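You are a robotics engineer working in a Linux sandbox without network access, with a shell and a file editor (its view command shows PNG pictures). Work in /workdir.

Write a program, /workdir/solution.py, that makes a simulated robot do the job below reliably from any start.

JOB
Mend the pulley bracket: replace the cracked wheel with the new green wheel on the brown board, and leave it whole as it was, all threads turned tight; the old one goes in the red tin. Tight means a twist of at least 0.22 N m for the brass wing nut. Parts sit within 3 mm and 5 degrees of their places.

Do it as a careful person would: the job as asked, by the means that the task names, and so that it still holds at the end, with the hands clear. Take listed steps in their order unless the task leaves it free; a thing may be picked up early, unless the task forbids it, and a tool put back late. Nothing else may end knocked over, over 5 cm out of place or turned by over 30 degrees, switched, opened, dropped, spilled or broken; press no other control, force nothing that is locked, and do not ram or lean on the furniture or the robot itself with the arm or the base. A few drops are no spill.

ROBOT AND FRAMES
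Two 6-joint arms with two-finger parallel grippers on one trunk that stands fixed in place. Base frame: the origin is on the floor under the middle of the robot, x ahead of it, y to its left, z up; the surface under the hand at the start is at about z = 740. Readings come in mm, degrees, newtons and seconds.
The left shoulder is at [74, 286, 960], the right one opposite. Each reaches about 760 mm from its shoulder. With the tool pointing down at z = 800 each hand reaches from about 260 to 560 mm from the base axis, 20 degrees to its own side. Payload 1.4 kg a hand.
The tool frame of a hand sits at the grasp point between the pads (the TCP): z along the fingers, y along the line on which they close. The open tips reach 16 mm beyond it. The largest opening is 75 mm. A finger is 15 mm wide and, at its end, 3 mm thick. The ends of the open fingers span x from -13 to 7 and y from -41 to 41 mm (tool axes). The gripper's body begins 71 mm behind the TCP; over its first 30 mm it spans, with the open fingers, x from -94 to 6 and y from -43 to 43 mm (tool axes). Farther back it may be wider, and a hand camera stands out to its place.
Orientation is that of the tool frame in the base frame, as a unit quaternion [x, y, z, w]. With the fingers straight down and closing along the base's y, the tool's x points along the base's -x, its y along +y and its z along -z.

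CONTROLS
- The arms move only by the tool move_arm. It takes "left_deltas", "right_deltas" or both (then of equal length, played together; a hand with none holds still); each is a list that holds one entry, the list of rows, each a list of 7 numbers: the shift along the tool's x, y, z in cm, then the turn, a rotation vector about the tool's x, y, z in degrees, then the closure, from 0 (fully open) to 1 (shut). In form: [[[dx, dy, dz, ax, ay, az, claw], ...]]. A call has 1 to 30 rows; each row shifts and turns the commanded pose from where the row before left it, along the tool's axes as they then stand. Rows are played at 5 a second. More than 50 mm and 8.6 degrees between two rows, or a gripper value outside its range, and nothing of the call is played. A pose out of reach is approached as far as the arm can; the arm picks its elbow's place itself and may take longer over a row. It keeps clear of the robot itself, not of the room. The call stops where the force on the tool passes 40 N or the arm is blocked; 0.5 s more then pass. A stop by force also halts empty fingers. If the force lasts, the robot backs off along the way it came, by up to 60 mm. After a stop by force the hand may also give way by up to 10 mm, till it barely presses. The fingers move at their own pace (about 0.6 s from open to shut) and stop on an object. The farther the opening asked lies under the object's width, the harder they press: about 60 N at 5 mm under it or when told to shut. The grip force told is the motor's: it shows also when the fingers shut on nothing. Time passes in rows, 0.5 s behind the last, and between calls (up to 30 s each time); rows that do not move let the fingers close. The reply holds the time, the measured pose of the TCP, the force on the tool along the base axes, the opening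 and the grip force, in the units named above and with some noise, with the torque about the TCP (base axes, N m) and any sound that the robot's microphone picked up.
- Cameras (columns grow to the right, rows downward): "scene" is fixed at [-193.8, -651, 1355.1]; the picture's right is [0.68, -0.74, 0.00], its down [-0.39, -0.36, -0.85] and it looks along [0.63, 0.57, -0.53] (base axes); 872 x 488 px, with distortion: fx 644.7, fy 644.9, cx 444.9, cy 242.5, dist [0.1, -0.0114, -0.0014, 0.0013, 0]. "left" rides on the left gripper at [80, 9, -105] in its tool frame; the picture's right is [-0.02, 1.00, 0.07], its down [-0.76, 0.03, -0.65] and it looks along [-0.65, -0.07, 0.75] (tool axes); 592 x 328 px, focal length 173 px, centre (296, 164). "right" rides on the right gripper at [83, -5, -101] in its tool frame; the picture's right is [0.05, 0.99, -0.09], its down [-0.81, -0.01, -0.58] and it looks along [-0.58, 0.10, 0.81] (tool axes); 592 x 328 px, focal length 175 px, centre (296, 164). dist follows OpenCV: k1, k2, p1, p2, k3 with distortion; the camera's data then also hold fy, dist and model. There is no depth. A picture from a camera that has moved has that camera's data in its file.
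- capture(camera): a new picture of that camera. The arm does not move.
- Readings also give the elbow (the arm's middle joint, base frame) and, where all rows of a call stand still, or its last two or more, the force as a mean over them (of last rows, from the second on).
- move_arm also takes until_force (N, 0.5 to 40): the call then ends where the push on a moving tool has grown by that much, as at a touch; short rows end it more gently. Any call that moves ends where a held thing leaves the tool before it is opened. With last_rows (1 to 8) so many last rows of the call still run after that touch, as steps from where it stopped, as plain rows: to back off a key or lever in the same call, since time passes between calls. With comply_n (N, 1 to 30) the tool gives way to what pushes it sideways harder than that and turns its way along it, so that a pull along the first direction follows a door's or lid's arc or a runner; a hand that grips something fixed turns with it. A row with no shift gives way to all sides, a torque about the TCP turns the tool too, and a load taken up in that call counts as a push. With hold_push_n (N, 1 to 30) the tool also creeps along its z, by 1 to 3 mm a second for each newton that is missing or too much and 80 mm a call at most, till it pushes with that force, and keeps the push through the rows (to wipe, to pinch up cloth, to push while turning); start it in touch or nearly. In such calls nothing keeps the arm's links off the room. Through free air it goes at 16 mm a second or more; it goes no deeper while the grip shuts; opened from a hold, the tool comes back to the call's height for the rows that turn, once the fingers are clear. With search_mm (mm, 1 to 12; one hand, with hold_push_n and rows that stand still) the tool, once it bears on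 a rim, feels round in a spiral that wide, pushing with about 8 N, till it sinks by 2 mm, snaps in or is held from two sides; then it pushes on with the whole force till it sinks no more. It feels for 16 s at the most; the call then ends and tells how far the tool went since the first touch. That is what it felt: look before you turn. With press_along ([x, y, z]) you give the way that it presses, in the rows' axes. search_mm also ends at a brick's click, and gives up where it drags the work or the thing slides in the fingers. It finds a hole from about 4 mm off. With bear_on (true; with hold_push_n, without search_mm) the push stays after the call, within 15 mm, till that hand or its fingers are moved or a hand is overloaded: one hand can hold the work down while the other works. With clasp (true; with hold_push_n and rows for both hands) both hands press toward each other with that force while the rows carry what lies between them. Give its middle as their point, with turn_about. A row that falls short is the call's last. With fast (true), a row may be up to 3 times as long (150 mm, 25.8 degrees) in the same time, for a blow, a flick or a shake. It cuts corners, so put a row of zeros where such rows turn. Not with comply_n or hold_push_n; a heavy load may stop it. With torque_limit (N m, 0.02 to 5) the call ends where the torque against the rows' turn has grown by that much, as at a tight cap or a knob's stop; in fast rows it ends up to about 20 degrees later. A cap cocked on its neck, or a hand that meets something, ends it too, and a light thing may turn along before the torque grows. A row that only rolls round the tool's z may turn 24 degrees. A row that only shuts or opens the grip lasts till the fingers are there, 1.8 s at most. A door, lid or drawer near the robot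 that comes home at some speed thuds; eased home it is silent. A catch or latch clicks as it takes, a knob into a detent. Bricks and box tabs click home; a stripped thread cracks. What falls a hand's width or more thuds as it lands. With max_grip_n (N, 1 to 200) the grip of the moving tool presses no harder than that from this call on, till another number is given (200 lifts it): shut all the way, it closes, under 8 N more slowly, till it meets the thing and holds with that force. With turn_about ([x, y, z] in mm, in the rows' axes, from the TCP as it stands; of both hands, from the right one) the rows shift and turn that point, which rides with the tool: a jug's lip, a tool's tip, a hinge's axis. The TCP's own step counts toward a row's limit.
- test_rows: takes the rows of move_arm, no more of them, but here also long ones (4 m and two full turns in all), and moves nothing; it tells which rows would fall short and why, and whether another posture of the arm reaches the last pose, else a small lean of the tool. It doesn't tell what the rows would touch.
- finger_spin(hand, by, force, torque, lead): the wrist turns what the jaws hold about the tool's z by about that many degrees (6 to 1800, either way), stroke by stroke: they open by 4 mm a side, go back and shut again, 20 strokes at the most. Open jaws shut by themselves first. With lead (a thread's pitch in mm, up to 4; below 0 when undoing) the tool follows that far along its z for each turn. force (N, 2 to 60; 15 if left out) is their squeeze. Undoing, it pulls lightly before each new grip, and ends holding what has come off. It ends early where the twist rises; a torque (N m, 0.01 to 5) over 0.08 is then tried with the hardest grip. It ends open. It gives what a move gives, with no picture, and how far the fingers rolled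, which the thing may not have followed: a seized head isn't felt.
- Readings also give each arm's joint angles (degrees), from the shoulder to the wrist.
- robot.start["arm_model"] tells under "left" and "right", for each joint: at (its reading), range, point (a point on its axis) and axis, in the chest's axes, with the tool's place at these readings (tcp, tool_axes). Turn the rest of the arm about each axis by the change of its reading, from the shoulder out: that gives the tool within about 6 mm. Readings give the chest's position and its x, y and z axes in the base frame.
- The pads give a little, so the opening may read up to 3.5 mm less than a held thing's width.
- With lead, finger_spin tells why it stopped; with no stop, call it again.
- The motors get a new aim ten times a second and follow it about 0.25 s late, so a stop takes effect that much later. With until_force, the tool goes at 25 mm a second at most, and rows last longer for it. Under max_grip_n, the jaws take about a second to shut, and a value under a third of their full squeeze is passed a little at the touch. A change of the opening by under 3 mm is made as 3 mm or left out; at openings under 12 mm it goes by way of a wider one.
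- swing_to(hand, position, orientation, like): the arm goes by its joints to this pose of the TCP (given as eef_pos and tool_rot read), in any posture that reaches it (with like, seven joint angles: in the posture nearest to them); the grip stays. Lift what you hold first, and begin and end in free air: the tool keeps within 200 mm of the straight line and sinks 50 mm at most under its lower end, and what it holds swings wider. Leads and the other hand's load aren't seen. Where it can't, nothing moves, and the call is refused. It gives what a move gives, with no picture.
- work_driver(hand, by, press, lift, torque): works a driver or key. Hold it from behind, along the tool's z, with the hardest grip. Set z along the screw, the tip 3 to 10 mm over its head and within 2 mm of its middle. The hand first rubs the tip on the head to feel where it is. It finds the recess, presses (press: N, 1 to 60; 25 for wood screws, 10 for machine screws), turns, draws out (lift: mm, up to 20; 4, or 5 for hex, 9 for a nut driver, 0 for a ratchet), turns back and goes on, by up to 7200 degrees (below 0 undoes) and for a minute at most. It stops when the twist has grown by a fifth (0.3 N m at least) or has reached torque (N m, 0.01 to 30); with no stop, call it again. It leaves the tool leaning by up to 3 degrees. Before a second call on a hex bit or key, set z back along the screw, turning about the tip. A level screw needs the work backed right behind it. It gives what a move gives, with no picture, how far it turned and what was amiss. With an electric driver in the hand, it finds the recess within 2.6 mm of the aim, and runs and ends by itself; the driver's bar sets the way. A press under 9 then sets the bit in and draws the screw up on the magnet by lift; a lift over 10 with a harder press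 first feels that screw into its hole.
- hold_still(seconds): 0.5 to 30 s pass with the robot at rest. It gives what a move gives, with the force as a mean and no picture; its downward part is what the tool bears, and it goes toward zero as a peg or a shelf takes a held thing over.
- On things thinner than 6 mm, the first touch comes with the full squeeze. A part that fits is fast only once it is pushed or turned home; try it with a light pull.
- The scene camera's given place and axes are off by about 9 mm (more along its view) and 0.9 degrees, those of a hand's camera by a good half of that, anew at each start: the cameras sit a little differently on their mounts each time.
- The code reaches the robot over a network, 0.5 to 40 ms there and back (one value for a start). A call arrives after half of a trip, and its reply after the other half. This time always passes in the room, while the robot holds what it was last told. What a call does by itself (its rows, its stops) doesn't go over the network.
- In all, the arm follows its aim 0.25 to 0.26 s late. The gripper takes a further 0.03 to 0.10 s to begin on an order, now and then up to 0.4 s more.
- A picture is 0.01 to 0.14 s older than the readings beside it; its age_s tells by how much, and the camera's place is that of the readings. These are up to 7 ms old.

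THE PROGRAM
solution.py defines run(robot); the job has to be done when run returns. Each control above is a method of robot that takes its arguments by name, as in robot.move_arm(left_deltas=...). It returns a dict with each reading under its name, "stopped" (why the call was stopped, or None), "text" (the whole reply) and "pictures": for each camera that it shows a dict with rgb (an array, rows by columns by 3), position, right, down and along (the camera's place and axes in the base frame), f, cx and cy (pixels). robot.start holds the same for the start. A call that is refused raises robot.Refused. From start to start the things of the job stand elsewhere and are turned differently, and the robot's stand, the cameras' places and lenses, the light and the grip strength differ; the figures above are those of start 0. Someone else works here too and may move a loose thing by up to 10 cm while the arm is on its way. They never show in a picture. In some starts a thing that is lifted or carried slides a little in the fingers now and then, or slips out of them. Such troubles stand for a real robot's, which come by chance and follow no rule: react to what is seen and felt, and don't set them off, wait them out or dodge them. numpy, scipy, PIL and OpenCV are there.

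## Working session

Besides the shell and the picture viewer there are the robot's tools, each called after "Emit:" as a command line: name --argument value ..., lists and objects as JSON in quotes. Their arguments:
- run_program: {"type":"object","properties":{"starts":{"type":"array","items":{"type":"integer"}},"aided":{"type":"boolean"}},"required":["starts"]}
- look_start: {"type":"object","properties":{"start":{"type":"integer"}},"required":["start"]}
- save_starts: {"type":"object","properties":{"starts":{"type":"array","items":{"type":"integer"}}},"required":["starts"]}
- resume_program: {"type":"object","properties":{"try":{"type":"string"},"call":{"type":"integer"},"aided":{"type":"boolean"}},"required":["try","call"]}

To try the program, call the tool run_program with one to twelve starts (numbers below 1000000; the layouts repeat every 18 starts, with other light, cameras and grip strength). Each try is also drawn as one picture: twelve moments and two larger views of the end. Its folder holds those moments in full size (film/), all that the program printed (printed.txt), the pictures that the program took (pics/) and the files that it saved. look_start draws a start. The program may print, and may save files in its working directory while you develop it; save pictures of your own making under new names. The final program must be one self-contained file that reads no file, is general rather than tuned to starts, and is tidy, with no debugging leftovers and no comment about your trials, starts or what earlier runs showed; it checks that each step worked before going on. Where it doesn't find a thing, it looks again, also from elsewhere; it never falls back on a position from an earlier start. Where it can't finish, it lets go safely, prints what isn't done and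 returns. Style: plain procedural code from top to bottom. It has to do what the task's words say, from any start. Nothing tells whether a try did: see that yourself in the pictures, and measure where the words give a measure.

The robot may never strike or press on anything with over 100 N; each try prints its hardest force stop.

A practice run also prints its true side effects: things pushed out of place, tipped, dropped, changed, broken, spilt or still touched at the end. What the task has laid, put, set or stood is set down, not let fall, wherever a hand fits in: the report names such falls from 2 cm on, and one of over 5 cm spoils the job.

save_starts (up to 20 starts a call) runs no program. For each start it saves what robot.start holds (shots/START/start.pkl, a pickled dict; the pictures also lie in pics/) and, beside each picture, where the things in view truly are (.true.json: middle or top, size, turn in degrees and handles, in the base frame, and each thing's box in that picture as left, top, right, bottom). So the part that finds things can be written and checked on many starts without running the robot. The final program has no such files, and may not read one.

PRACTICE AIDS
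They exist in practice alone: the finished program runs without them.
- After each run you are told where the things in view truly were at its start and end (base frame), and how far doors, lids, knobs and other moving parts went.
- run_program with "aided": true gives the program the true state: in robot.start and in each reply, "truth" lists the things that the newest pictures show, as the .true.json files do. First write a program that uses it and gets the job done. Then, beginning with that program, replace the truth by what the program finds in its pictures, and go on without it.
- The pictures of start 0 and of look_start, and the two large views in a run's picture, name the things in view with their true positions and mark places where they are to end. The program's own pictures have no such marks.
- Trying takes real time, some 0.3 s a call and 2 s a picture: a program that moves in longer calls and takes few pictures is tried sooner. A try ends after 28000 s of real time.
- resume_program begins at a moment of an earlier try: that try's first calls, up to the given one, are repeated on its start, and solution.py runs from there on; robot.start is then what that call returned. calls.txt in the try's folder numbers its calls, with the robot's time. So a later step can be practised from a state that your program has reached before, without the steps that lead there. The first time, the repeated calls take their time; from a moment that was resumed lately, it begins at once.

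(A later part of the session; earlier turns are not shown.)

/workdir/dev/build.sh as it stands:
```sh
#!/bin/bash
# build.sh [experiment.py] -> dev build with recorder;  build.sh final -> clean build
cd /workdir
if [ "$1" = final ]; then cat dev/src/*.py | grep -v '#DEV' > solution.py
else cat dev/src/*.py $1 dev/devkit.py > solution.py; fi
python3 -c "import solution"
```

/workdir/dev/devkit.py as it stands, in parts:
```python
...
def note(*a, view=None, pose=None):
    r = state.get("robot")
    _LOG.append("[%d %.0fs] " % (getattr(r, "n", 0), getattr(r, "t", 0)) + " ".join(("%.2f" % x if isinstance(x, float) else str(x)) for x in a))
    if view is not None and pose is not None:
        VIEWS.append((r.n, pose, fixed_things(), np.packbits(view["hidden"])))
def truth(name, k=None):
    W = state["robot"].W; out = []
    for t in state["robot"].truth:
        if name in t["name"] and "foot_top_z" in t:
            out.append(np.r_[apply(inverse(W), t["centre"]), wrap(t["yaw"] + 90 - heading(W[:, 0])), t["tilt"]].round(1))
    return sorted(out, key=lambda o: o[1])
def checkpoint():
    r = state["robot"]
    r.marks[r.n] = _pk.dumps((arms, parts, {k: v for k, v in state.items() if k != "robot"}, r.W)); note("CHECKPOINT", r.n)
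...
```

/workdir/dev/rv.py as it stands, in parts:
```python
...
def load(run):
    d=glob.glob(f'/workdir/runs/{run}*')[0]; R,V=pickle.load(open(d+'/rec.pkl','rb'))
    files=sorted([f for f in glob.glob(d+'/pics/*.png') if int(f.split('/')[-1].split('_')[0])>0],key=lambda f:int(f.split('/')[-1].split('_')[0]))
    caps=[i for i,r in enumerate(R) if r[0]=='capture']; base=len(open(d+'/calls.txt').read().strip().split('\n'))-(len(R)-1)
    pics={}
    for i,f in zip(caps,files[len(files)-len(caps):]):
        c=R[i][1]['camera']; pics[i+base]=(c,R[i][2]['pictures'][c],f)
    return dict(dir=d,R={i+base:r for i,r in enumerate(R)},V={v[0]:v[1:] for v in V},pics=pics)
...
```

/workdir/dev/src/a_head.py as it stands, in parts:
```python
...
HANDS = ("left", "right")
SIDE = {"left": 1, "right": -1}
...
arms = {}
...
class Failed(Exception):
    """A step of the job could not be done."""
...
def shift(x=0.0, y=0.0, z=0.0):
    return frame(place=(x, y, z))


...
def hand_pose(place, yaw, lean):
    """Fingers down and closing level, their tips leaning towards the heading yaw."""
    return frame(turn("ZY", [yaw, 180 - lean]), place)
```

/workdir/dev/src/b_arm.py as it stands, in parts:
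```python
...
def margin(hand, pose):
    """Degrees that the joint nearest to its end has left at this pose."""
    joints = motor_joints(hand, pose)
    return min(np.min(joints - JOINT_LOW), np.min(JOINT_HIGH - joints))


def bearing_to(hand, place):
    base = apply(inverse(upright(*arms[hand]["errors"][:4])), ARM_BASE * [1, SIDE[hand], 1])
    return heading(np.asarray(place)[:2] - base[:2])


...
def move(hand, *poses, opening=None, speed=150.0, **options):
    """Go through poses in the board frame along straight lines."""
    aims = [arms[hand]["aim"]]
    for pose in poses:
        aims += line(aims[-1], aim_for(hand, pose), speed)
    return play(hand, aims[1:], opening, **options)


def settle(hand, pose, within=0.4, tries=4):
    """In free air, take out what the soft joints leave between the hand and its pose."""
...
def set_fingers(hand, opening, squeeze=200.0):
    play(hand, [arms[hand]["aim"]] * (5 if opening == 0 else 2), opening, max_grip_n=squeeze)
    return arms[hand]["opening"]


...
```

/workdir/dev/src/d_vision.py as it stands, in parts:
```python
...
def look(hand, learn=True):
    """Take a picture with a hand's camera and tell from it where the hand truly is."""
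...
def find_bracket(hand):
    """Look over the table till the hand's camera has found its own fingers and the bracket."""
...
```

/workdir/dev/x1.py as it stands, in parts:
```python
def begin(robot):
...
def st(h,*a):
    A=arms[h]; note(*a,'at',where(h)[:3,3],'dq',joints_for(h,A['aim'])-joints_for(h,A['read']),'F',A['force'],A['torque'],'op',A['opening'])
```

```bash
cd /workdir && cat dev/src/c_shapes.py dev/src/d_vision.py
```

```text
# ---------------------------------------------------------------- shapes

def solid(corners, outline=True):
    """A convex body: its faces' planes, and its edges in short pieces with their two faces."""
    hull = ConvexHull(np.array(corners, float))
    ends, faces = [], []
    for index, neighbours in enumerate(hull.neighbors):
        for other in neighbours[neighbours > index]:
            pair = hull.equations[[index, other]]
            if outline and pair[0, :3] @ pair[1, :3] < 0.9999:
                a, b = hull.points[np.intersect1d(hull.simplices[index], hull.simplices[other])]
                stops = np.linspace(a, b, int(length(b - a) / 20) + 2)
                ends += zip(stops[:-1], stops[1:])
                faces += [pair] * (len(stops) - 1)
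    return {"corners": hull.points[hull.vertices],
            "planes": np.unique(hull.equations.round(5), axis=0),
            "ends": np.reshape(ends, (-1, 2, 3)), "faces": np.reshape(faces, (-1, 2, 4))}


def block(xs, ys, zs):
    return solid([(x, y, z) for x in xs for y in ys for z in zs])


def turned(profile, y=0.0, outline=True):
    """A round body about an upright axis, from pairs of radius and height."""
    angles = np.linspace(0, 2 * np.pi, 36 if profile[0][0] > 10 else 20, endpoint=False)
    return solid([(r * np.cos(a), y + r * np.sin(a), z) for r, z in profile for a in angles],
                 outline)


def hole(radius, z, y=0.0):
    return turned([(radius, z), (radius - 0.05, z + 0.01)], y)


def make_shapes():
    """Bodies of each kind of thing, about the middle of its underside."""
    bracket = [block((-149.9, 69.6), (-449.5, 449.5), (-8, 0)),
               block((-21.65, 21.65), (-194.5, 189.1), (0, 5.4)),
               block((-44.9, 44.9), (189.1, 195), (0, 69.7))]
    bracket += [turned([(4, 5.4), (4, AXLE_TOP)], y) for y in AXLES]
    for s in (-1, 1):
        bracket += [turned([(7.5, 5.4), (7.5, BAR_SEAT)], s * STUD_Y, outline=False),
                    turned([(3.8, BAR_SEAT), (3.8, STUD_TOP)], s * STUD_Y, outline=False),
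                    block((-13.8, 13.8), (s * 195.7, s * 204.4), (0, 5.7))]
        bracket += [block((t * 22.6, t * 31.4), (s * 141.2, s * 168.8), (0, 5.7)) for t in (-1, 1)]
    wing = [(6, 1), (13, 4), (20, 13), (19.5, 18), (16, 20), (12, 18), (6, 9)]
    nut = [turned([(8, 0), (6.5, 10)])]
    nut += [solid([(x, s * y, z) for y, z in wing for x in (-2, 2)]) for s in (-1, 1)]
    bar = [block((-11, 11), (-172, 172), (0, 7.85))]
    bar += [hole(4.85, 7.85, y) for y in AXLES + (-STUD_Y, STUD_Y)]
    return {"bracket": bracket, "nut": nut, "bar": bar,
            "wheel": [turned([(25.9, 0), (25.9, 15.8)]), hole(4.6, 15.8)],
            "cap": [turned([(7.45, 0), (7.45, 14.5), (5, 17)])]}


SHAPES = make_shapes()


# ---------------------------------------------------------------- fitting shapes to pictures

def camera_pose(picture):
    axes = np.array([picture["right"], picture["down"], picture["along"]], float).T
    return frame(Rotation.from_matrix(axes).as_matrix(), picture["position"])


def make_view(picture):
    """A picture ready for use; 'pose' is its camera's pose, 'hidden' marks what the hands cover."""
    rgb = np.asarray(picture["rgb"], np.float32)
    return {"rgb": rgb, "light": (rgb / 255) ** 2.2, "f": picture["f"],
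            "centre": np.array([picture["cx"], picture["cy"]]) - 0.5,
            "pose": camera_pose(picture), "hidden": np.zeros(rgb.shape[:2], np.uint8)}


def project(view, points):
    """Pixels of points that are given in the camera's frame."""
    return view["f"] * points[..., :2] / np.maximum(points[..., 2:], 1.0) + view["centre"]


def pixels_of(view, points):
    return project(view, apply(inverse(view["pose"]), points))


def on_level(view, pixels, height):
    """Where the rays through these pixels meet a level plane."""
    rays = np.c_[(np.reshape(pixels, (-1, 2)) - view["centre"]) / view["f"],
                 np.ones(np.size(pixels) // 2)] @ view["pose"][:3, :3].T
    eye = view["pose"][:3, 3]
    return eye + rays * (height - eye[2]) / np.minimum(rays[:, 2:], -1e-3)


def sample(image, pixels, method=cv2.INTER_LINEAR):
    pixels = pixels.astype(np.float32)
    return cv2.remap(image, pixels[..., 0], pixels[..., 1], method)


def in_sight(view, pixels):
    rows, columns = view["hidden"].shape
    inside = np.all((pixels > 5) & (pixels < [columns - 6, rows - 6]), axis=1)
    x, y = pixels[inside].round().astype(int).T
    inside[inside] = view["hidden"][y, x] == 0
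    return inside


def silhouette(view, hulls, grow=0):
    """Mask of convex point sets that are given in the camera's frame."""
    mask = np.zeros_like(view["hidden"])
    for points in hulls:
        if points[:, 2].max() > 10:
            cv2.fillConvexPoly(mask, cv2.convexHull(project(view, points).round().astype(np.int32)), 1)
    return cv2.dilate(mask, np.ones((2 * grow + 1, 2 * grow + 1), np.uint8))


def gripper_hulls(opening):
    """Convex point sets that cover a gripper, about its pinch point."""
    tip = np.vstack([FINGER[1:7], [-25, 0, -11.3]])
    root = np.array([FINGER[6], FINGER[1], [8, 36, -66], [8, 0, -72], [-66, 0, -72], [-66, 28, -72]])
    hulls = [(half + [0, opening / 2, 0]) * [1, s, 1] for half in (tip, root) for s in (-1, 1)]
    hulls.append(np.array([(x, y, z) for x in (8, -94) for y in (-50, 50) for z in (-64, -110)]))
    return [hull - PINCH for hull in hulls]


def covered(body, eye, points):
    """Which of the points the body hides from the eye."""
    normals, offsets = body["planes"][:, :3], body["planes"][:, 3] + 0.2
    slope = (points - eye) @ normals.T
    crossing = -(normals @ eye + offsets) / np.where(np.abs(slope) < 1e-9, 1e-9, slope)
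    enter = np.where(slope < 0, crossing, 0).max(axis=1)
    return enter < np.where(slope >= 0, crossing, 1).min(axis=1).clip(max=1)


def outline_points(view, things, screens=()):
    """Points about 2 px apart on the visible edges of things, with directions and weights.

    Things and screens are pairs of a kind and a pose in the camera's frame."""
    pieces = []
    for kind, pose in things:
        eye = np.r_[inverse(pose)[:3, 3], 1]
        for body in SHAPES[kind]:
            front = body["faces"] @ eye > 0
            sharp = np.sum(body["faces"][:, 0, :3] * body["faces"][:, 1, :3], axis=1) < 0.5
            shown = (front[:, 0] != front[:, 1]) | (front[:, 0] & sharp)
            pieces.append(apply(pose, body["ends"][shown]))
    ends = np.vstack(pieces)
    ends = ends[ends[:, :, 2].min(axis=1) > 25]
    spans = np.linalg.norm(project(view, ends[:, 1]) - project(view, ends[:, 0]), axis=1)
    counts = np.ceil(spans / 2.2).clip(1, 60).astype(int)
    piece = np.repeat(np.arange(len(ends)), counts)
    along = (np.arange(len(piece)) - (np.cumsum(counts) - counts)[piece] + 0.5) / counts[piece]
    ways = (ends[:, 1] - ends[:, 0])[piece]
    points = ends[piece, 0] + along[:, None] * ways
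    keep = np.nonzero(in_sight(view, project(view, points)) & (spans[piece] > 0.1))[0]
    for kind, pose in list(things) + list(screens):
        back = inverse(pose)
        for body in SHAPES[kind]:
            keep = keep[~covered(body, back[:3, 3], apply(back, points[keep]))]
    return points[keep], ways[keep], (spans / counts / 2.2)[piece][keep]


def image_normals(view, points, ways):
    pixels = project(view, points)
    along = project(view, points + 1e-3 * ways) - pixels
    along /= np.linalg.norm(along, axis=1, keepdims=True) + 1e-12
    return pixels, along[:, ::-1] * [-1, 1]


def edges_across(view, pixels, normals, reach):
    """Offsets and strengths of the picture's edges along each normal."""
    steps = np.arange(-reach - 1, reach + 1.01, 0.5)
    lines = pixels[:, None] + steps[:, None] * normals[:, None]
    aside = (normals[:, ::-1] * [1, -1])[:, None]
    light = sum(sample(view["light"], lines + k * aside, cv2.INTER_CUBIC) for k in (-1, 0, 1)) / 3
    slope = np.linalg.norm(light[:, 2:] - light[:, :-2], axis=2)
    before, here, after = slope[:, :-2], slope[:, 1:-1], slope[:, 2:]
    contrast = 116 * here / (np.abs(light[:, 2:-2]).mean(axis=2) + 0.01) ** 0.55
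    peak = (here >= before) & (here > after) & (contrast > 8)
    peak &= here > 0.3 * cv2.dilate(here, np.ones((1, 9), np.uint8))
    offsets = steps[2:-2] + 0.25 * (before - after) / np.minimum(before - 2 * here + after, -1e-9)
    return np.where(peak, offsets, 0), peak * contrast / (contrast + 25)


def crowded(pixels, normals):
    """Which outline points have another edge so near that the two blur together."""
    a, b = cKDTree(pixels).query_pairs(2.8, output_type="ndarray").T
    gap = pixels[b] - pixels[a]
    across = np.abs(np.sum(gap * normals[a], axis=1))
    beside = (across > 0.6) & (np.sum(gap ** 2, axis=1) - across ** 2 < 1.5)
    return np.isin(np.arange(len(pixels)), np.r_[a[beside], b[beside]])


def fit_edges(view, things, pose, slack, screens=(), reaches=(6, 4, 2.5, 2)):
    """Move a rigid group of things till its outline lies on the picture's edges.

    The pose is the group's, in the camera's frame; slack tells how far it may be off along
    and about its own axes. Gives the new pose, the share of the outline that found an edge,
    and how many points that share amounts to."""
    stiffness = 0.5 / np.r_[slack[:3], np.radians(slack[3:])] ** 2
    moved = np.zeros(6)
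    for reach in reaches:
        points, ways, weights = outline_points(view, [(k, pose @ p) for k, p in things], screens)
        if len(points) < 8:
            return pose, 0.0, 0.0
        pixels, normals = image_normals(view, points, ways)
        weights = weights * np.where(crowded(pixels, normals), 0.2, 1)
        offsets, strengths = edges_across(view, pixels, normals, reach)
        local, every = apply(inverse(pose), points), np.arange(len(points))
        for _ in range(5):
            points = apply(pose, local)
            gaps = offsets - np.sum((project(view, points) - pixels) * normals, axis=1)[:, None]
            votes = strengths / (1 + (gaps / (0.6 * reach - 0.7)) ** 2) ** 2
            best = votes.argmax(axis=1)
            gap, weight = gaps[every, best], votes[every, best] * weights
            depth = points[:, 2:]
            pull = np.c_[normals, -np.sum(normals * points[:, :2] / depth, axis=1)]
            pull = (view["f"] / depth * pull) @ pose[:3, :3]
            slopes = np.c_[pull, np.cross(local, pull)]
            step = np.linalg.solve(slopes.T @ (slopes * weight[:, None]) + np.diag(stiffness),
                                   slopes.T @ (weight * gap) - stiffness * moved)
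            moved += step
            pose = pose @ frame(turn_by(np.degrees(step[3:])), step[:3])
    found = weights @ ((np.abs(gap) < 0.8) & (weight > 0))
    return pose, found / weights.sum(), found


def merit(fit):
    return fit[1] ** 3 * fit[2]


def edge_maps(view):
    """How much edge there is around each pixel, for twelve directions."""
    if "edges" not in view:
        smooth = cv2.GaussianBlur(view["rgb"], (0, 0), 0.7)
        dx, dy = cv2.Sobel(smooth, -1, 1, 0) / 8, cv2.Sobel(smooth, -1, 0, 1) / 8
        xx, yy, xy = np.sum(dx * dx, axis=2), np.sum(dy * dy, axis=2), np.sum(dx * dy, axis=2)
        angle, strength = 0.5 * np.arctan2(2 * xy, xx - yy), (xx + yy) / (xx + yy + 144)
        maps = [strength * np.cos(angle - k * np.pi / 12) ** 8 * (view["hidden"] == 0)
                for k in range(12)]
        view["edges"] = np.array([cv2.GaussianBlur(m, (0, 0), 1.5)
                                  - 0.7 * cv2.GaussianBlur(m, (0, 0), 6) for m in maps])
    return view["edges"]


def slide_search(view, things, pose, span):
    """The group's pose, slid by up to span pixels to where its outline meets most edges."""
    points, ways, weights = outline_points(view, [(k, pose @ p) for k, p in things])
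    if len(points) < 8:
        return 0.0, pose
    maps = np.pad(edge_maps(view), ((0, 0), (span, span), (span, span)))
    pixels, normals = image_normals(view, points, ways)
    bins = np.round(heading(normals.T) / 15).astype(int) % 12
    score = sum(weight * maps[k, y:y + 2 * span + 1, x:x + 2 * span + 1]
                for k, (x, y), weight in zip(bins, pixels.round().astype(int), weights))
    y, x = np.array(np.unravel_index(score.argmax(), score.shape)) - span
    scale = np.median(points[:, 2]) / view["f"]
    return score.max(), shift(x * scale, y * scale) @ pose


# ---------------------------------------------------------------- where the hands are

def finger_outline(opening):
    """Points on both fingers' outlines, about the pinch point, and the outlines' directions."""
    points, ways = [], []
    for s in (-1, 1):
        corners = (FINGER + [0, opening / 2, 0]) * [1, s, 1] - PINCH
        for a, b, count in zip(corners[:-1], corners[1:], (14, 5, 4, 2, 6, 6, 8, 8)):
            points += [a + (k + 0.5) / count * (b - a) for k in range(count)]
            ways += [s * (b - a)] * count
    return np.array(points), np.array(ways)


def calibrate_mount(hand, view):
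    """Find how the camera sits on its gripper from the fingers' dark outlines."""
    arm = arms[hand]
    given = inverse(arm["read"]) @ view["pose"]
    points, ways = finger_outline(arm["opening"])
    _, normals = image_normals(view, apply(inverse(given), points), ways @ given[:3, :3])
    grey = cv2.GaussianBlur(np.log(view["rgb"].max(axis=2) + 20), (0, 0), 0.8)
    grid = np.mgrid[-13:13.1:1.0, -13:13.1:1.0, -21:21.1:2.0].reshape(3, -1).T
    pixels = project(view, apply(inverse(given), points) - grid[:, None])
    contrast = sample(grey, pixels + 1.5 * normals) - sample(grey, pixels - 1.5 * normals)
    change = np.r_[grid[np.abs(contrast.clip(-0.5, 0.5).sum(axis=1)).argmax()], 0, 0, 0]

    def outline_at(change):
        return project(view, apply(inverse(given @ frame(turn_by(change[3:]), change[:3])), points))

    for reach in (3, 2):
        pixels = outline_at(change)
        offsets, strengths = edges_across(view, pixels, normals, reach)
        edge = pixels + normals * offsets[np.arange(len(points)), strengths.argmax(axis=1), None]
        weights = strengths.max(axis=1) * 3

        def misfit(change):
            gaps = np.sum((outline_at(change) - edge) * normals, axis=1)
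            return np.r_[gaps * weights, change[3:] / 0.35]

        result = least_squares(misfit, change, loss="cauchy")
        change = result.x
    share = np.mean((np.abs(result.fun[:-3]) < 1) & (weights > 0))
    return given @ frame(turn_by(change[3:]), change[:3]), share


def fixed_things():
    """The bracket on its board and the parts that are known to sit on it."""
    return [("bracket", np.eye(4))] + [(part["kind"], part["pose"]) for part in parts.values()
                                       if part["at"] == "bracket"]


def hide_hands(view):
    """Mark what the grippers and their loads cover in a view."""
    hulls = []
    for hand in HANDS:
        if "errors" in arms[hand]:
            pose = inverse(view["pose"]) @ where(hand)
            hulls += [apply(pose, hull) for hull in gripper_hulls(arms[hand]["opening"])
                      if hand == view["hand"] or apply(pose, hull)[:, 2].min() > 10]
    view["hidden"] = silhouette(view, hulls, 2)


def locate_camera(view, guess, search=False):
    """Fit the bracket to a view. Gives the camera's pose and how well it fits."""
    things, start = fixed_things(), inverse(guess)
    screens = [(part["kind"], inverse(view["pose"]) @ where(part["at"]) @ part["grip"])
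               for part in parts.values() if part["at"] in HANDS]
    slack, reaches = np.array([3, 3, 3, 0.7, 0.7, 0.7]), (6, 4, 2.5, 2)
    if search:
        start = slide_search(view, things, start, 30)[1]
        slack, reaches = 20 * slack, (12, 8, 5, 3, 2)
    hand = where(view["hand"])
    pose, share, count = fit_edges(view, [(kind, inverse(hand) @ pose) for kind, pose in things],
                                   start @ hand, slack, screens, reaches)
    return hand @ inverse(pose), share, count


def search_camera(view, best, rounds):
    """Try to better a poor fit of the camera's pose by starting from poses around it."""
    chance = np.random.default_rng(0)
    for _ in range(rounds):
        if best[1] > 0.87:
            break
        jolt = frame(turn_by(chance.normal(0, 2.5, 3)), chance.normal(0, 14, 3))
        best = max(best, locate_camera(view, jolt @ best[0], search=True), key=merit)
    return best


def photograph(hand):
    view = make_view(state["robot"].capture(camera=hand)["pictures"][hand])
    view["hand"] = hand
    return view


def look(hand, learn=True):
    """Take a picture with a hand's camera and tell from it where the hand truly is."""
    arm, view = arms[hand], photograph(hand)
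    view["pose"] = where(hand) @ arm["mount"]
    hide_hands(view)
    fit = locate_camera(view, view["pose"])
    if fit[1] < 0.8:
        fit = max(fit, locate_camera(view, view["pose"], search=True), key=merit)
    pose, share, count = search_camera(view, fit, 20 if len(arm["sightings"]) < 4 else 0)
    view["sure"] = share > 0.55 and count > 60
    note("look", hand, "%.2f %d" % (share, count), difference(pose @ inverse(arm["mount"]), where(hand)), view=view, pose=pose)  #DEV
    if view["sure"]:
        view["pose"] = pose
        if learn:
            learn_pose(hand, pose @ inverse(arm["mount"]))
    return view


def colour_mask(view, colour):
    red, green, blue = np.moveaxis(cv2.GaussianBlur(view["rgb"], (0, 0), 0.8) + 4, 2, 0)
    if colour == "green":
        mask = (green > 1.25 * red) & (green > 1.05 * blue) & (green > 35)
    else:
        mask = (red > 2.0 * green) & (red > 1.7 * blue) & (red > 60)
    return mask & (view["hidden"] == 0)


def bracket_guesses(view, level):
    """Likely places of the bracket in the base frame, each with the axle that lacks green."""
    ground = np.mgrid[250:750:4, -500:500:4].transpose(1, 2, 0).astype(float)
    green = sample(colour_mask(view, "green").astype(np.float32),
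                   pixels_of(view, np.dstack([ground, np.full(ground.shape[:2], level + 18)])))
    green = np.tanh(6 * cv2.GaussianBlur(green, (0, 0), 3))
    cells = np.dstack(np.meshgrid(np.arange(green.shape[1]), np.arange(green.shape[0])))
    guesses = {}
    for yaw in range(-36, 37, 2):
        along = turn("z", yaw)[1::-1, 1] / 4
        wheels = [sample(green, cells + y * along) for y in AXLES]
        for odd in range(4):
            score = sum(wheels) - 2 * wheels[odd]
            if score.max() > guesses.get(odd, (0,))[0]:
                x, y = ground[np.unravel_index(score.argmax(), score.shape)]
                guesses[odd] = (score.max(), np.array([x, y, level, yaw]))
    return [guess for _, guess in sorted(guesses.values(), key=lambda g: -g[0])]


def find_bracket(hand):
    """Look over the table till the hand's camera has found its own fingers and the bracket."""
    arm, side = arms[hand], SIDE[hand]
    for x, y, z, yaw in ((380, 180, 940, 0), (400, 130, 960, -10), (350, 260, 920, -10)):
        play(hand, line(arm["aim"], hand_pose((x, side * y, z), side * yaw, 18)), FULL_OPENING)
        view = photograph(hand)
        arm["mount"], fingers = calibrate_mount(hand, view)
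        view["pose"] = arm["read"] @ arm["mount"]
        fits = []
        for guess in bracket_guesses(view, 748.0):
            arm["errors"] = np.r_[guess, np.zeros(6)]
            view["pose"] = where(hand) @ arm["mount"]
            hide_hands(view)
            fits.append(search_camera(view, locate_camera(view, view["pose"], search=True), 20))
            if fits[-1][1] > 0.87:
                break
        pose, share, count = max(fits, key=merit, default=(None, 0, 0))
        note("find", hand, fingers, [(round(float(f[1]), 2), int(f[2])) for f in fits], view=view, pose=pose)  #DEV
        if fingers > 0.7 and share > 0.82 and count > 250:
            board = arm["read"] @ arm["mount"] @ inverse(pose)
            arm["errors"][:4] = [*board[:3, 3], heading(board[:, 0])]
            learn_pose(hand, pose @ inverse(arm["mount"]))
            view["pose"] = pose
            return view
    raise Failed("the bracket was not found")
```

```bash
cd /workdir && cat dev/devkit.py dev/x1.py dev/e4.py dev/lg dev/rv.py dev/mont.py
```

```text
# ======== DEV
import pickle as _pk, time as _time, traceback as _tb, zlib as _zl
np.set_printoptions(precision=2, suppress=True, linewidth=220)
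REC = []; _LOG = []; VIEWS = []
def note(*a, view=None, pose=None):
    r = state.get("robot")
    _LOG.append("[%d %.0fs] " % (getattr(r, "n", 0), getattr(r, "t", 0)) + " ".join(("%.2f" % x if isinstance(x, float) else str(x)) for x in a))
    if view is not None and pose is not None:
        VIEWS.append((r.n, pose, fixed_things(), np.packbits(view["hidden"])))
def truth(name, k=None):
    W = state["robot"].W; out = []
    for t in state["robot"].truth:
        if name in t["name"] and "foot_top_z" in t:
            out.append(np.r_[apply(inverse(W), t["centre"]), wrap(t["yaw"] + 90 - heading(W[:, 0])), t["tilt"]].round(1))
    return sorted(out, key=lambda o: o[1])
def checkpoint():
    r = state["robot"]
    r.marks[r.n] = _pk.dumps((arms, parts, {k: v for k, v in state.items() if k != "robot"}, r.W)); note("CHECKPOINT", r.n)
class Recorder:
    def __init__(s, robot):
        s.r = robot; s.start = robot.start; s.Refused = robot.Refused; s.n = 0; s.t = 0; s.marks = {}; s.W = None
        s.truth = robot.start.get("truth"); REC.append(("start", {}, dict(robot.start)))
        if s.truth and not robot.start.get("time_s", 1):
            g = lambda n: [t for t in s.truth if t["name"] == n and "centre" in t]
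            c = sorted([np.array(t["centre"]) for t in g("thread cap")], key=lambda c: c[1]); o = (c[0] + c[1]) / 2
            s.W = upright(o[0], o[1], g("cracked wheel")[0]["centre"][2] - 14, heading(c[1] - c[0]) - 90)
    def __getattr__(s, name):
        def call(**kw):
            r = getattr(s.r, name)(**kw); s.n += 1; s.t = r.get("time_s", s.t); s.truth = r.get("truth", s.truth); s.last = r
            REC.append((name, kw, dict(r)))
            odd = [l for l in r["text"].split("\n") if not l.startswith(("left_", "right_", "chest", "time_s", "head", "taken", "left joints", "right joints"))]
            if odd: note("   >>", " | ".join(odd)[:260])
            return r
        return call
def restore(folder, n):
    a, p, s, W = _pk.loads(_pk.load(open(folder + "/marks.pkl", "rb"))[n])
    arms.update(a); parts.update(p); state.update(s); state["robot"].W = W; state["robot"].n = n
_run = run
def run(robot):
    r = Recorder(robot); state["robot"] = r; t0 = _time.time()
    try:
        _run(r)
    except Exception:
        note(_tb.format_exc()); print(_tb.format_exc()[-600:])
    note("real", _time.time() - t0, "cpu", _time.process_time())
    open("log.txt", "w").write("\n".join(_LOG) + "\n")
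    for _, _, rep in REC:
        rep["pictures"] = {c: {k: v for k, v in p.items() if k != "rgb"} for c, p in rep.get("pictures", {}).items()}
    _pk.dump((REC, VIEWS), open("rec.pkl", "wb")); _pk.dump(r.marks, open("marks.pkl", "wb"))
def begin(robot):
    state["robot"] = robot
    for hand in HANDS:
        arms[hand] = {"claw": 0.0, "rest": np.zeros(6), "sightings": []}
    take_readings(robot.start)
    for hand in HANDS:
        arms[hand]["aim"] = arms[hand]["read"]
        y = SIDE[hand] * STUD_Y
        parts[hand + " cap"] = {"kind": "cap", "at": "bracket", "pose": shift(0, y, CAP_SEAT)}
        parts[hand + " nut"] = {"kind": "nut", "at": "bracket", "pose": shift(0, y, NUT_SEAT)}
    parts["bar"] = {"kind": "bar", "at": "bracket", "pose": shift(0, 0, BAR_SEAT)}
    for y in AXLES:
        parts["wheel %d" % y] = {"kind": "wheel", "at": "bracket", "pose": shift(0, y, WHEEL_SEAT)}
def st(h,*a):
    A=arms[h]; note(*a,'at',where(h)[:3,3],'dq',joints_for(h,A['aim'])-joints_for(h,A['read']),'F',A['force'],A['torque'],'op',A['opening'])
def run(robot):
    begin(robot)
    for h in HANDS: find_bracket(h)
    for h in HANDS:
        s=SIDE[h]
        for pl,yaw,lean in (((-50,s*140,110),0,20),((-60,s*140,90),-s*45,10),((-80,s*155,30),0,20)):
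            move(h,hand_pose(pl,yaw,lean)); look(h); note(arms[h]['errors'])
        P=hand_pose((-80,s*155,14),0,20); move(h,P,opening=20); st(h); settle(h,P); st(h); look(h); settle(h,P); st(h)
        for z in (10,8,6,4,2,0,-4,-10,-20):
            move(h,hand_pose((-80,s*155,z),0,20)); play(h,[arms[h]['aim']]*3); st(h,z)
            if z in (2,-20): look(h,False)
        move(h,hand_pose((-80,s*155,100),0,20))
    move('left',hand_pose((-100,200,120),0,20))
    h='right'
    P=hand_pose((0,-155,90),0,20); move(h,P,opening=34); settle(h,P); look(h)
    P=hand_pose((0,-155,64),0,20); move(h,P,speed=50); st(h); settle(h,P); look(h); settle(h,P); st(h)
    checkpoint()
    set_fingers(h,0,30); st(h,'grip'); look(h,False)
    for z in range(68,120,5):
        move(h,hand_pose((0,-155,z),0,20)); st(h,z,truth('cap')[0],truth('line br'))
    look(h)
    P=hand_pose((-70,-210,100),0,20); move(h,P); P=hand_pose((-70,-210,16),0,20); move(h,P); settle(h,P); look(h); note(truth('cap'))
    move(h,hand_pose((-70,-210,7),0,20),speed=20); st(h,truth('cap')); set_fingers(h,30); move(h,hand_pose((-70,-210,90),0,20)); look(h); note(truth('cap'))
    P=hand_pose((-30,-155,60),0,35); move(h,P,opening=75); look(h)
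    P=hand_pose((0,-155,85),90,5); move(h,hand_pose((-30,-155,90),0,20),P,opening=30); settle(h,P); look(h)
    checkpoint()
#!/bin/bash
d=$(ls -d /workdir/runs/$1* | tail -1); sed 's/array//g; s/  */ /g; s/\[ /[/g; s/ \]/]/g; s/\. / /g; s/\.\]/]/g; s/ ,/,/g' $d/log.txt | cut -c1-${2:-230}
"""helpers to load recorded runs.  CLI: rv.py RUN scale cols box|- n1 n2 ... (call numbers; overlay unless n has 'r' suffix)"""
import sys,glob,pickle; sys.path.insert(0,'/workdir')
import solution as S
from solution import *
def load(run):
    d=glob.glob(f'/workdir/runs/{run}*')[0]; R,V=pickle.load(open(d+'/rec.pkl','rb'))
    files=sorted([f for f in glob.glob(d+'/pics/*.png') if int(f.split('/')[-1].split('_')[0])>0],key=lambda f:int(f.split('/')[-1].split('_')[0]))
    caps=[i for i,r in enumerate(R) if r[0]=='capture']; base=len(open(d+'/calls.txt').read().strip().split('\n'))-(len(R)-1)
    pics={}
    for i,f in zip(caps,files[len(files)-len(caps):]):
        c=R[i][1]['camera']; pics[i+base]=(c,R[i][2]['pictures'][c],f)
    return dict(dir=d,R={i+base:r for i,r in enumerate(R)},V={v[0]:v[1:] for v in V},pics=pics)
def view_of(L,n):
    c,p,f=L['pics'][n]; v=make_view({**p,'rgb':cv2.imread(f)[...,::-1]}); v['hand']=c
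    if n in L['V']:
        v['pose'],v['things'],h=L['V'][n]; v['hidden']=np.unpackbits(h).reshape(v['hidden'].shape)
    return v
def overlay(v,things,sc):
    im=cv2.resize(v['rgb'][...,::-1].astype('u1'),None,fx=sc,fy=sc,interpolation=cv2.INTER_CUBIC)
    if things:
        P,_,_=outline_points(v,[(k,inverse(v['pose'])@p) for k,p in things])
        for u in project(v,P): cv2.circle(im,tuple(np.round((u+.5)*sc-.5).astype(int).tolist()),1,(255,0,0),-1)
    return im
def sheet(ims,cols,out='/workdir/tmp/v.png'):
    ims=[cv2.resize(i,ims[0].shape[1::-1]) for i in ims]
    while len(ims)%cols: ims.append(ims[0]*0)
    cv2.imwrite(out,np.vstack([np.hstack(ims[i:i+cols]) for i in range(0,len(ims),cols)]))
def crop(im,box,sc,label):
    if box: im=im[int(box[1]*sc):int(box[3]*sc),int(box[0]*sc):int(box[2]*sc)].copy()
    cv2.putText(im,str(label),(3,16),0,0.6,(0,255,255),2); return im
if __name__=='__main__':
    L=load(sys.argv[1]); sc=float(sys.argv[2]); box=None if sys.argv[4]=='-' else list(map(int,sys.argv[4].split(','))); ims=[]
    for a in sys.argv[5:]:
        v=view_of(L,int(a.rstrip('r'))); ims.append(crop(overlay(v,None if a[-1]=='r' else v.get('things'),sc),box,sc,a))
    sheet(ims,int(sys.argv[3]))
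import sys,cv2,numpy as np
# usage: mont.py out cols scale x0,y0,x1,y1|- files...
out,cols,sc,box=sys.argv[1],int(sys.argv[2]),float(sys.argv[3]),sys.argv[4]
ims=[]
for f in sys.argv[5:]:
    im=cv2.imread(f)
    if box!='-':
        x0,y0,x1,y1=map(int,box.split(',')); im=im[y0:y1,x0:x1]
    im=cv2.resize(im,None,fx=sc,fy=sc,interpolation=cv2.INTER_CUBIC if sc>1 else cv2.INTER_AREA)
    if ims: im=cv2.resize(im,ims[0].shape[1::-1])
    cv2.putText(im,f.split('/')[-1][:-4],(3,14),0,0.5,(0,255,255),1)
    ims.append(im)
while len(ims)%cols: ims.append(ims[0]*0)
cv2.imwrite(out,np.vstack([np.hstack(ims[i:i+cols]) for i in range(0,len(ims),cols)]))
```

View /workdir/start0/pics/000_scene.png

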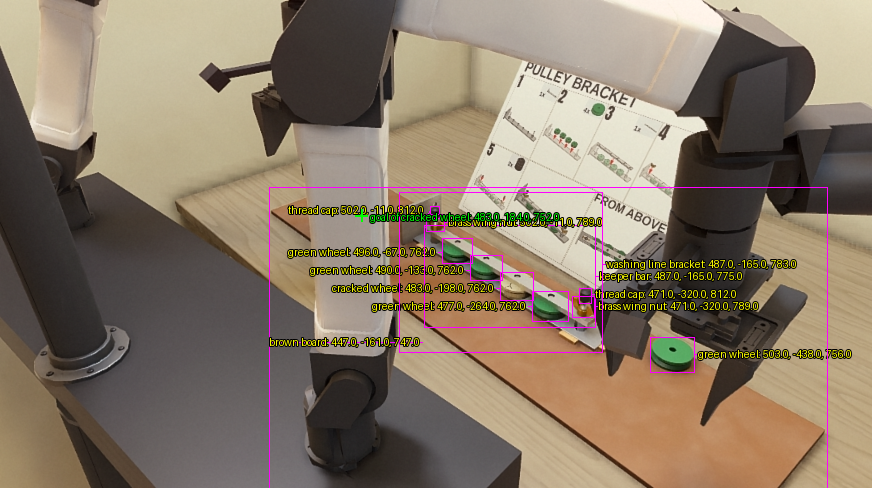

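```bash
cd /workdir && dev/lg 006 200 | grep -v 'stops so far' | sed -n 1,200p | tail -50; cat shots/8/*left*.true.json | head -c 2500; ls shots/8 shots/8/pics
```

```text
[40 42s] look left 0.92 1240 [0.29 -0.41 1.6 -0.05 -0.16 -0.09]
[43 46s] look right 0.92 1116 [5.1 -2.51 1.12 -0.59 -0.19 -0.16]
[43 46s] [446.02 65.55 755.46 2.55 -0.03 0.07 3.51 0.61 -3.56 0.59]
[45 48s] look right 0.93 591 [0.49 0.01 -0.23 0.09 -0.31 -0.12]
[45 48s] [445.92 65.69 755.15 2.71 -0.01 0.09 3.38 0.69 -3.69 0.5]
[47 50s] look right 0.95 1340 [-0.52 -0.9 0.35 0.06 0.56 0.32]
[47 50s] [445.56 65.92 754.05 2.75 0.05 0.23 3.23 0.63 -3.76 0.51]
[48 52s] at [-79.33 -156.48 14.94] dq [0.31 0.03 0.29 -0.52 0.18 0.22] F [-0.9 -0.4 1.3] [-0.01 0.02 0.03] op 19.60
[49 53s] at [-80.25 -155.07 13.7] dq [0.01 0 -0.09 0.1 0.07 0.08] F [0.2 0 0.1] [-0.02 0.02 -0.02] op 19.60
[50 53s] look right 0.96 1335 [-0.22 -0.34 1.09 -0.03 -0.01 -0.11]
[54 57s] at [-79.76 -154.95 13.78] dq [0.02 -0.08 0.08 -0.01 0.01 -0.01] F [0.5 -1.1 0.5] [-0.01 0 0] op 19.60
[56 60s] 10 at [-80.89 -154.64 11.57] dq [-0.16 0.37 -0.16 -0.15 -0.1 -0.05] F [1 -0.8 1.3] [-0.03 0.01 0.02] op 19.60
[58 62s] 8 at [-79.95 -155.26 8.87] dq [0.08 0.08 0.16 -0.36 0.07 -0.09] F [-1.4 -1.5 2.7] [0.01 0.01 0] op 19.60
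[60 64s] 6 at [-80.67 -154.76 8.27] dq [-0.09 0.4 0.02 -0.46 -0.03 -0.11] F [-1.3 -0.5 6.1] [-0.07 0.07 0.02] op 19.60
[62 66s] 4 at [-80.97 -154.85 7.37] dq [-0.1 0.62 -0.02 -0.64 -0.01 -0.01] F [-1.5 -0.8 12.9] [-0.16 0.18 -0.01] op 19.60
[64 69s] 2 at [-80.55 -155.38 7.1] dq [-0.01 0.78 0.27 -1.25 -0.03 -0.04] F [-3 -2.3 16.2] [-0.1 0.16 -0.02] op 19.60
[65 69s] look right 0.96 1290 [-0.18 0.93 1.89 0.07 0.04 0.06]
[67 71s] 0 at [-81.06 -155.27 6.42] dq [-0.03 0.99 0.33 -1.61 0.04 0.02] F [-3.5 -1.6 23.2] [-0.17 0.23 0] op 19.60
[69 73s] -4 at [-81.74 -155.51 4.59] dq [-0.08 1.25 0.64 -2.53 -0.03 -0.04] F [-6.9 -3.9 30.3] [-0.08 0.24 -0.07] op 19.60
[71 75s] -10 at [-82.71 -157.04 1.19] dq [-0.04 1.71 0.72 -3.45 -0.16 -0] F [-7.4 -4.3 37.3] [-0.11 0.23 -0.1] op 19.60
[73 77s] -20 at [-80.85 -155.14 7.06] dq [-0.02 0.04 -0.09 0.14 -0.07 -0] F [-4 -1.8 16.5] [0.01 0.1 0.02] op 19.60
[74 77s] look right 0.96 1291 [0.18 0.8 1.89 0.13 -0.09 0.06]
[81 85s] look right 0.96 1234 [-0.84 2.68 -1.03 -0.06 -0.42 0.15]
[82 87s] at [-0.3 -153.14 65.99] dq [-0.35 0.04 0.42 -0.51 -0.35 -0.22] F [-1.9 -1.4 1] [-0.04 0.01 0.03] op 33.60
[87 91s] look right 0.95 1174 [0.19 -1.33 0.04 0.05 0.04 -0.13]
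[91 96s] at [0.39 -154.13 64.78] dq [-0.08 -0.02 0.22 -0.13 -0.02 -0.02] F [0.4 -0.4 -0.7] [0.01 0.04 0.02] op 33.60
[91 96s] CHECKPOINT 91
[92 98s] grip at [-0.26 -154.53 63.82] dq [-0.09 -0.08 0.1 -0.12 -0.09 -0.15] F [0.3 -0.2 0.2] [0.02 0.06 0] op 14.00
[93 98s] look right 0.94 1159 [0.33 -0.35 0.4 0.03 -0.1 -0.12]
[94 100s] 68 [-1 -155.1 64 0.4 1] [([0, 0, 35, -0.6, 0])] at [-0.22 -155.01 65.84] dq [-0 -0.31 0.02 0.08 -0.02 -0.19] F [-1.1 -0.5 -8.1] [0.04 -0.08 -0.03] op 14.00
[95 101s] 73 [-1 -154.1 67 0.4 1] [([0, 0, 36, -0.6, 0])] at [0.16 -155.01 68.26] dq [0.05 -0.68 0.02 0.36 0.05 -0.16] F [0.9 1.3 -8.2] [0.07 -0.08 0.02] op 14.00
[96 102s] 78 [-4 -154 71 -0.6 1] [([-2, 0.1, 39, -0.6, 1])] at [-2.58 -154.93 73.27] dq [-0.08 -0.57 -0.08 -0.12 0.17 -0.11] F [2.7 2.3 -8.7] [-0.05 -0.16 0.02] op 14.00
[97 103s] 83 [-3.9 -153 76 -0.6 1] [([-2, 1.1, 41, -0.6, 2])] at [-2.38 -155.19 77.35] dq [0.01 -0.57 -0.3 0.19 0.27 -0.16] F [2.3 3 -7.8] [-0.15 -0.13 -0.02] op 14.00
[98 104s] 88 [-3.9 -153 80 -0.6 1] [([-3, 1.1, 43, -0.6, 3])] at [-2.69 -154.61 81.61] dq [-0.02 -0.43 -0.76 0.7 0.43 -0.08] F [1.8 3.4 -8.2] [-0.18 -0.16 0] op 14.30
[99 105s] 93 [-5.9 -151.9 85 -1.6 1] [([-3, 1.1, 46, -0.6, 3])] at [-3.76 -154.07 86.76] dq [-0.11 -0.44 -0.66 0.41 0.55 0.03] F [-0.1 3.1 -9.5] [-0.27 -0.14 0.01] op 14.30
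[100 106s] 98 [-5.8 -150.9 89 -1.6 2] [([-2.9, 2.1, 49, -0.6, 4])] at [-3.86 -153.56 91.5] dq [-0.13 -0.64 -0.35 0.1 0.65 -0.02] F [0.6 2.7 -9] [-0.29 -0.1 0.04] op 14.30
[101 107s] 103 [-5.8 -150.9 95 -1.6 2] [([-3, 1.1, 52, -0.6, 5])] at [-3.63 -153.28 97.14] dq [-0.17 -0.79 0.07 -0.32 0.61 0.05] F [0.7 4.4 -9] [-0.3 -0.13 0] op 14.30
[102 108s] 108 [-5.9 -153.9 100 -2.6 3] [([-3.1, -1.9, 55, -1.6, 6])] at [-4.37 -156.13 101.9] dq [0.05 -0.47 -0.51 -0.15 0.49 0.28] F [-0.1 2.6 -8.5] [-0.28 -0.13 0.05] op 14.30
[103 110s] 113 [-5.9 -153.9 104 -3.6 4] [([-3.1, -2.9, 57, -0.6, 7])] at [-4.31 -155.73 105.91] dq [-0 -0.56 -0.59 0.03 0.49 0.35] F [-3.5 0.1 -8.7] [-0.29 -0.19 0.06] op 14.70
[104 111s] 118 [-5.9 -153.9 109 -4.6 4] [([-3.1, -2.9, 60, -1.6, 7])] at [-4.28 -155.75 111.34] dq [-0.04 -0.57 -0.46 -0.14 0.38 0.33] F [0.1 3 -9.2] [-0.34 -0.16 0.03] op 14.70
[105 111s] look right 0.41 504 [-1.28 3.26 0.84 0.22 1.3 0.47]
[112 123s] look right 0.30 347 [15.85 34.73 27.44 -0.61 -1.22 0.61]
[112 123s] [([-62.4, -207.4, 70, -9.6, 1]), ([-30.5, 101.5, 65, -5.6, 2])]
[113 126s] [([-62.4, -207.4, 70, -10.6, 1]), ([-30.5, 101.5, 65, -5.6, 2])] at [-59.79 -208.37 59.28] dq [0 0 0 0 0 0] F [-1.6 -0.6 11.9] [-0.08 0.01 0.05] op 13.60
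[116 132s] look right 0.32 342 [0.6 1.11 -0.65 -0.59 -0.43 0.41]
[116 132s] [([-67.2, -203.2, 91, -14.6, 3]), ([-32.3, 104.6, 67, -6.6, 4])]
[118 134s] look right 0.32 365 [4.08 0.89 0.21 -0.25 0.16 1.23]
[124 143s] look right 0.14 73 [22.17 37.8 12.43 -4.68 11.88 2.96]
[124 143s] CHECKPOINT 124
[124 143s] real 373.02 cpu 6.36
shots/8:
pics
start.pkl

shots/8/pics:
000_left.json
000_left.png
000_left.true.json
000_right.json
000_right.png
000_right.true.json
000_scene.json
000_scene.png
000_scene.true.jsoncat: 'shots/8/*left*.true.json': No such file or directory
```

```bash
cd /workdir && python3 - <<'E'
import json
for t in json.load(open('shots/8/pics/000_scene.true.json')) if isinstance(json.load(open('shots/8/pics/000_scene.true.json')),list) else json.load(open('shots/8/pics/000_scene.true.json'))['things']:
    print(json.dumps(t)[:260])
E
python3 dev/rv.py 006 2 2 130,60,460,300 87r 93r 93 105r
```

```text
{"name": "green wheel", "centre": [455.0, 168.0, 768.0], "size": [52.0, 52.0, 16.0], "yaw": -87.0, "tilt": 0, "foot_top_z": [760.0, 776.0], "box": [372, 233, 397, 258]}
{"name": "green wheel", "centre": [458.0, 102.0, 768.0], "size": [52.0, 52.0, 16.0], "yaw": -87.0, "tilt": 0, "foot_top_z": [760.0, 776.0], "box": [404, 237, 428, 261]}
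{"name": "green wheel", "centre": [479.0, -275.0, 762.0], "size": [52.0, 52.0, 16.0], "yaw": 173.0, "tilt": 0, "foot_top_z": [754.0, 770.0], "box": [584, 252, 613, 277]}
{"name": "green wheel", "centre": [464.0, -30.0, 768.0], "size": [52.0, 52.0, 16.0], "yaw": -87.0, "tilt": 0, "foot_top_z": [760.0, 776.0], "box": [466, 241, 491, 266]}
{"name": "keeper bar", "centre": [460.0, 69.0, 781.0], "size": [344.0, 22.0, 8.0], "yaw": -87.0, "tilt": 0, "foot_top_z": [777.0, 785.0], "box": [349, 236, 515, 259]}
{"name": "brass wing nut", "centre": [453.0, 224.0, 795.0], "size": [40.0, 16.0, 20.0], "yaw": -87.0, "tilt": 0, "foot_top_z": [785.0, 805.0], "box": [346, 232, 367, 242]}
{"name": "thread cap", "centre": [453.0, 224.0, 818.0], "size": [15.0, 15.0, 17.0], "yaw": -87.0, "tilt": 0, "foot_top_z": [809.0, 826.0], "box": [351, 225, 359, 236]}
{"name": "brass wing nut", "centre": [467.0, -86.0, 795.0], "size": [40.0, 16.0, 20.0], "yaw": -87.0, "tilt": 0, "foot_top_z": [785.0, 805.0], "box": [498, 245, 518, 255]}
{"name": "thread cap", "centre": [467.0, -86.0, 818.0], "size": [15.0, 15.0, 17.0], "yaw": -87.0, "tilt": 0, "foot_top_z": [809.0, 826.0], "box": [505, 239, 514, 249]}
{"name": "cracked wheel", "centre": [461.0, 36.0, 768.0], "size": [52.0, 52.0, 16.0], "yaw": -87.0, "tilt": 0, "foot_top_z": [760.0, 776.0], "box": [434, 239, 459, 264]}
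{"name": "red tin", "top": [398.0, 396.0, 758.0], "size": [100.0, 80.0], "yaw": 101.0}
{"name": "washing line bracket", "centre": [460.0, 69.0, 789.0], "size": [390.0, 90.0, 70.0], "yaw": -87.0, "tilt": 0, "foot_top_z": [754.0, 824.0], "box": [329, 209, 524, 270]}
{"name": "red tin", "centre": [398.0, 396.0, 769.0], "size": [110.0, 90.0, 30.0], "yaw": 101.0, "tilt": 0, "foot_top_z": [754.0, 784.0], "box": [235, 232, 301, 278]}
{"name": "brown board", "centre": [420.0, 67.0, 753.0], "size": [900.0, 220.0, 14.0], "yaw": -87.0, "tilt": 0, "foot_top_z": [746.0, 760.0], "box": [192, 209, 668, 347]}
{"name": "pulley bracket leaflet", "centre": [665.0, 93.0, 878.0], "size": [420.0, 193.0, 265.0], "yaw": -93.0, "tilt": 0, "foot_top_z": [746.0, 1011.0], "box": [333, 50, 554, 228]}
{"name": "hall door", "centre": [-14.0, -712.0, 1005.0], "handles": [[261.0, -780.0, 984.0]], "moves": "turns", "axis": [0.0, 0.0, -1.0], "pivot": [-404.0, -754.0, 1006.0], "now": 0.0, "shut_open": [0.0, 100.0], "box": [645, 327, 908, 455]}
```

View /workdir/tmp/v.png

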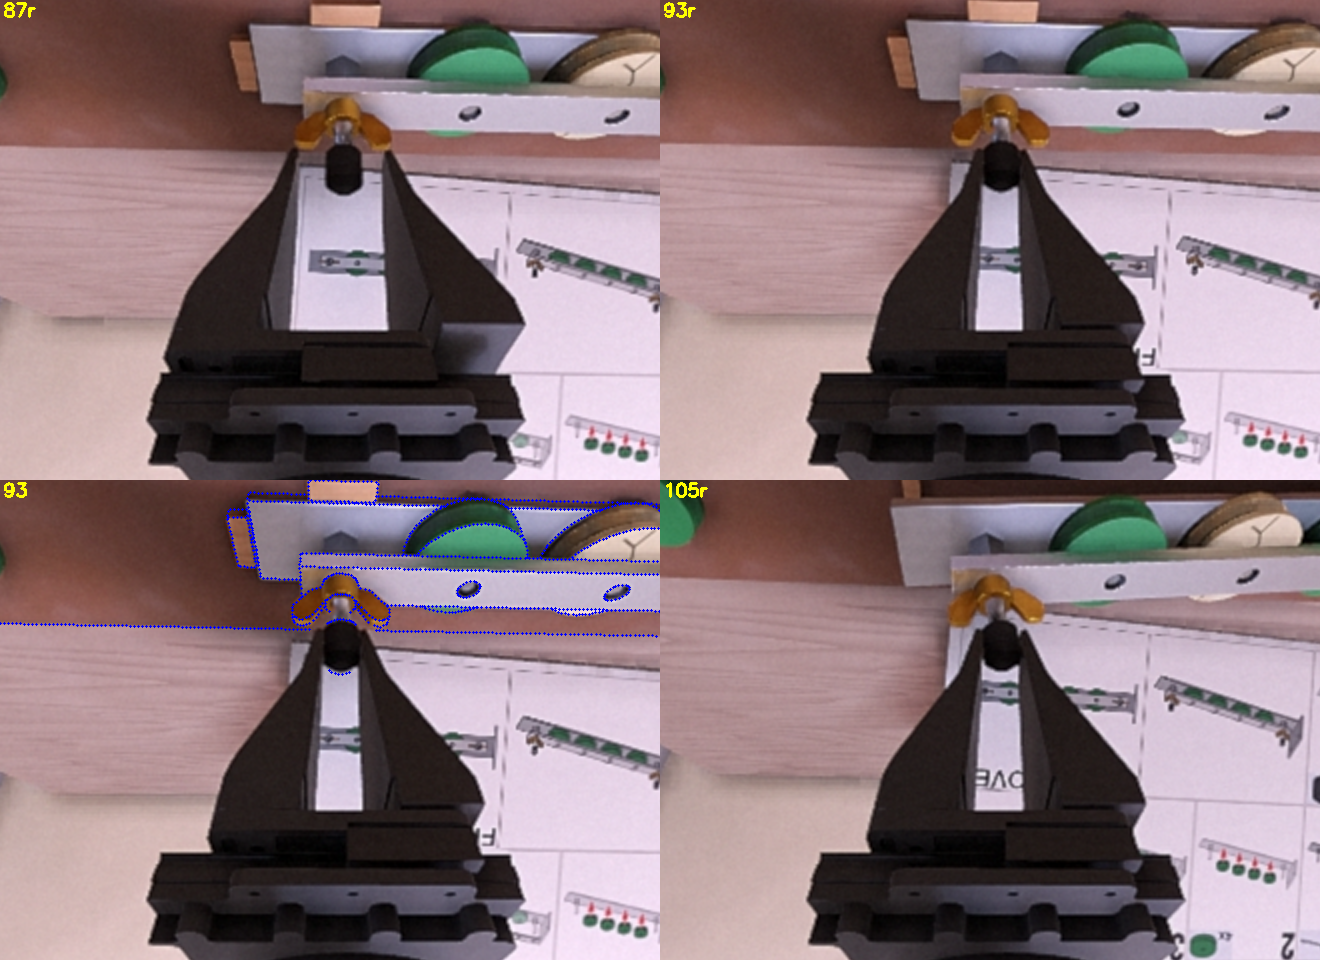

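```bash
cd /workdir && sed -i 's/"left joints", "right joints"))\]/"left joints", "right joints")) and "stops so far" not in l]/' dev/devkit.py && cat > dev/e5.py <<'E'
def reach_pose(hand, place, yaw, lean=16, most=55):
    for l in np.arange(lean, most+0.1, 2.0):
        P=hand_pose(place,yaw,l)
        if margin(hand,P)>10: return P
    raise Failed('reach')
def goto(h,P,opening=None,speed=150):
    move(h,P,opening=opening,speed=speed); look(h); settle(h,P,0.6,3)
def run(robot):
    begin(robot)
    for h in HANDS: find_bracket(h)
    for h in HANDS:
        s=SIDE[h]
        for pl,yaw,lean in (((-50,s*140,110),0,20),((-60,s*140,90),-s*45,10)):
            move(h,hand_pose(pl,yaw,lean)); look(h)
    h='right'; o='left'
    goto(h,hand_pose((0,-155,90),0,18),34)
    yaw=bearing_to(o,(0,0)); Q=reach_pose(o,(0,0,40),yaw,20); note(yaw)
    goto(o,shift(z=50)@Q,0); goto(o,shift(z=5)@Q)
    P=hand_pose((0,-155,64),0,18); goto(h,P,speed=50)
    for dz in (-2,-5,-8):
        move(o,shift(z=dz)@Q); st(o,dz)
    set_fingers(h,0,30); st(h,'grip'); st(o)
    for z in (2,4,6,8,10,13,16,20,25,30):
        move(h,shift(z=z)@P); st(h,z,truth('cap')[0],truth('line br')[0],arms[o]['force'])
        if truth('line br')[0][2]>38: return
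    look(h)
    move(o,shift(z=60)@Q,hand_pose((-60,140,110),0,20))
    P=hand_pose((-70,-210,9.5),0,18); move(h,shift(z=85)@P); goto(h,shift(z=8)@P); note(truth('cap'))
    move(h,P,speed=20); st(h,truth('cap')); set_fingers(h,30); move(h,shift(z=80)@P); look(h); note(truth('cap'))
    P=hand_pose((0,-155,90),-90,14); goto(h,P,30)
    checkpoint()
    P=hand_pose((0,-155,42.5),-90,14); goto(h,shift(z=15)@P); goto(h,P); st(h)
    checkpoint()
    set_fingers(h,0,40); st(h,'grip'); look(h,False)
    for yaw in (-87,-84,-80,-70,-50,-20,10,50,90):
        move(h,hand_pose((0,-155,42.5),yaw,14)); st(h,yaw,truth('nut')[0])
    look(h,False)
    set_fingers(h,28); st(h,truth('nut')[0]); look(h)
    checkpoint()
E
cat dev/x1.py dev/e5.py > tmp/exp.py; dev/build.sh tmp/exp.py
```

```text
(no output)
```

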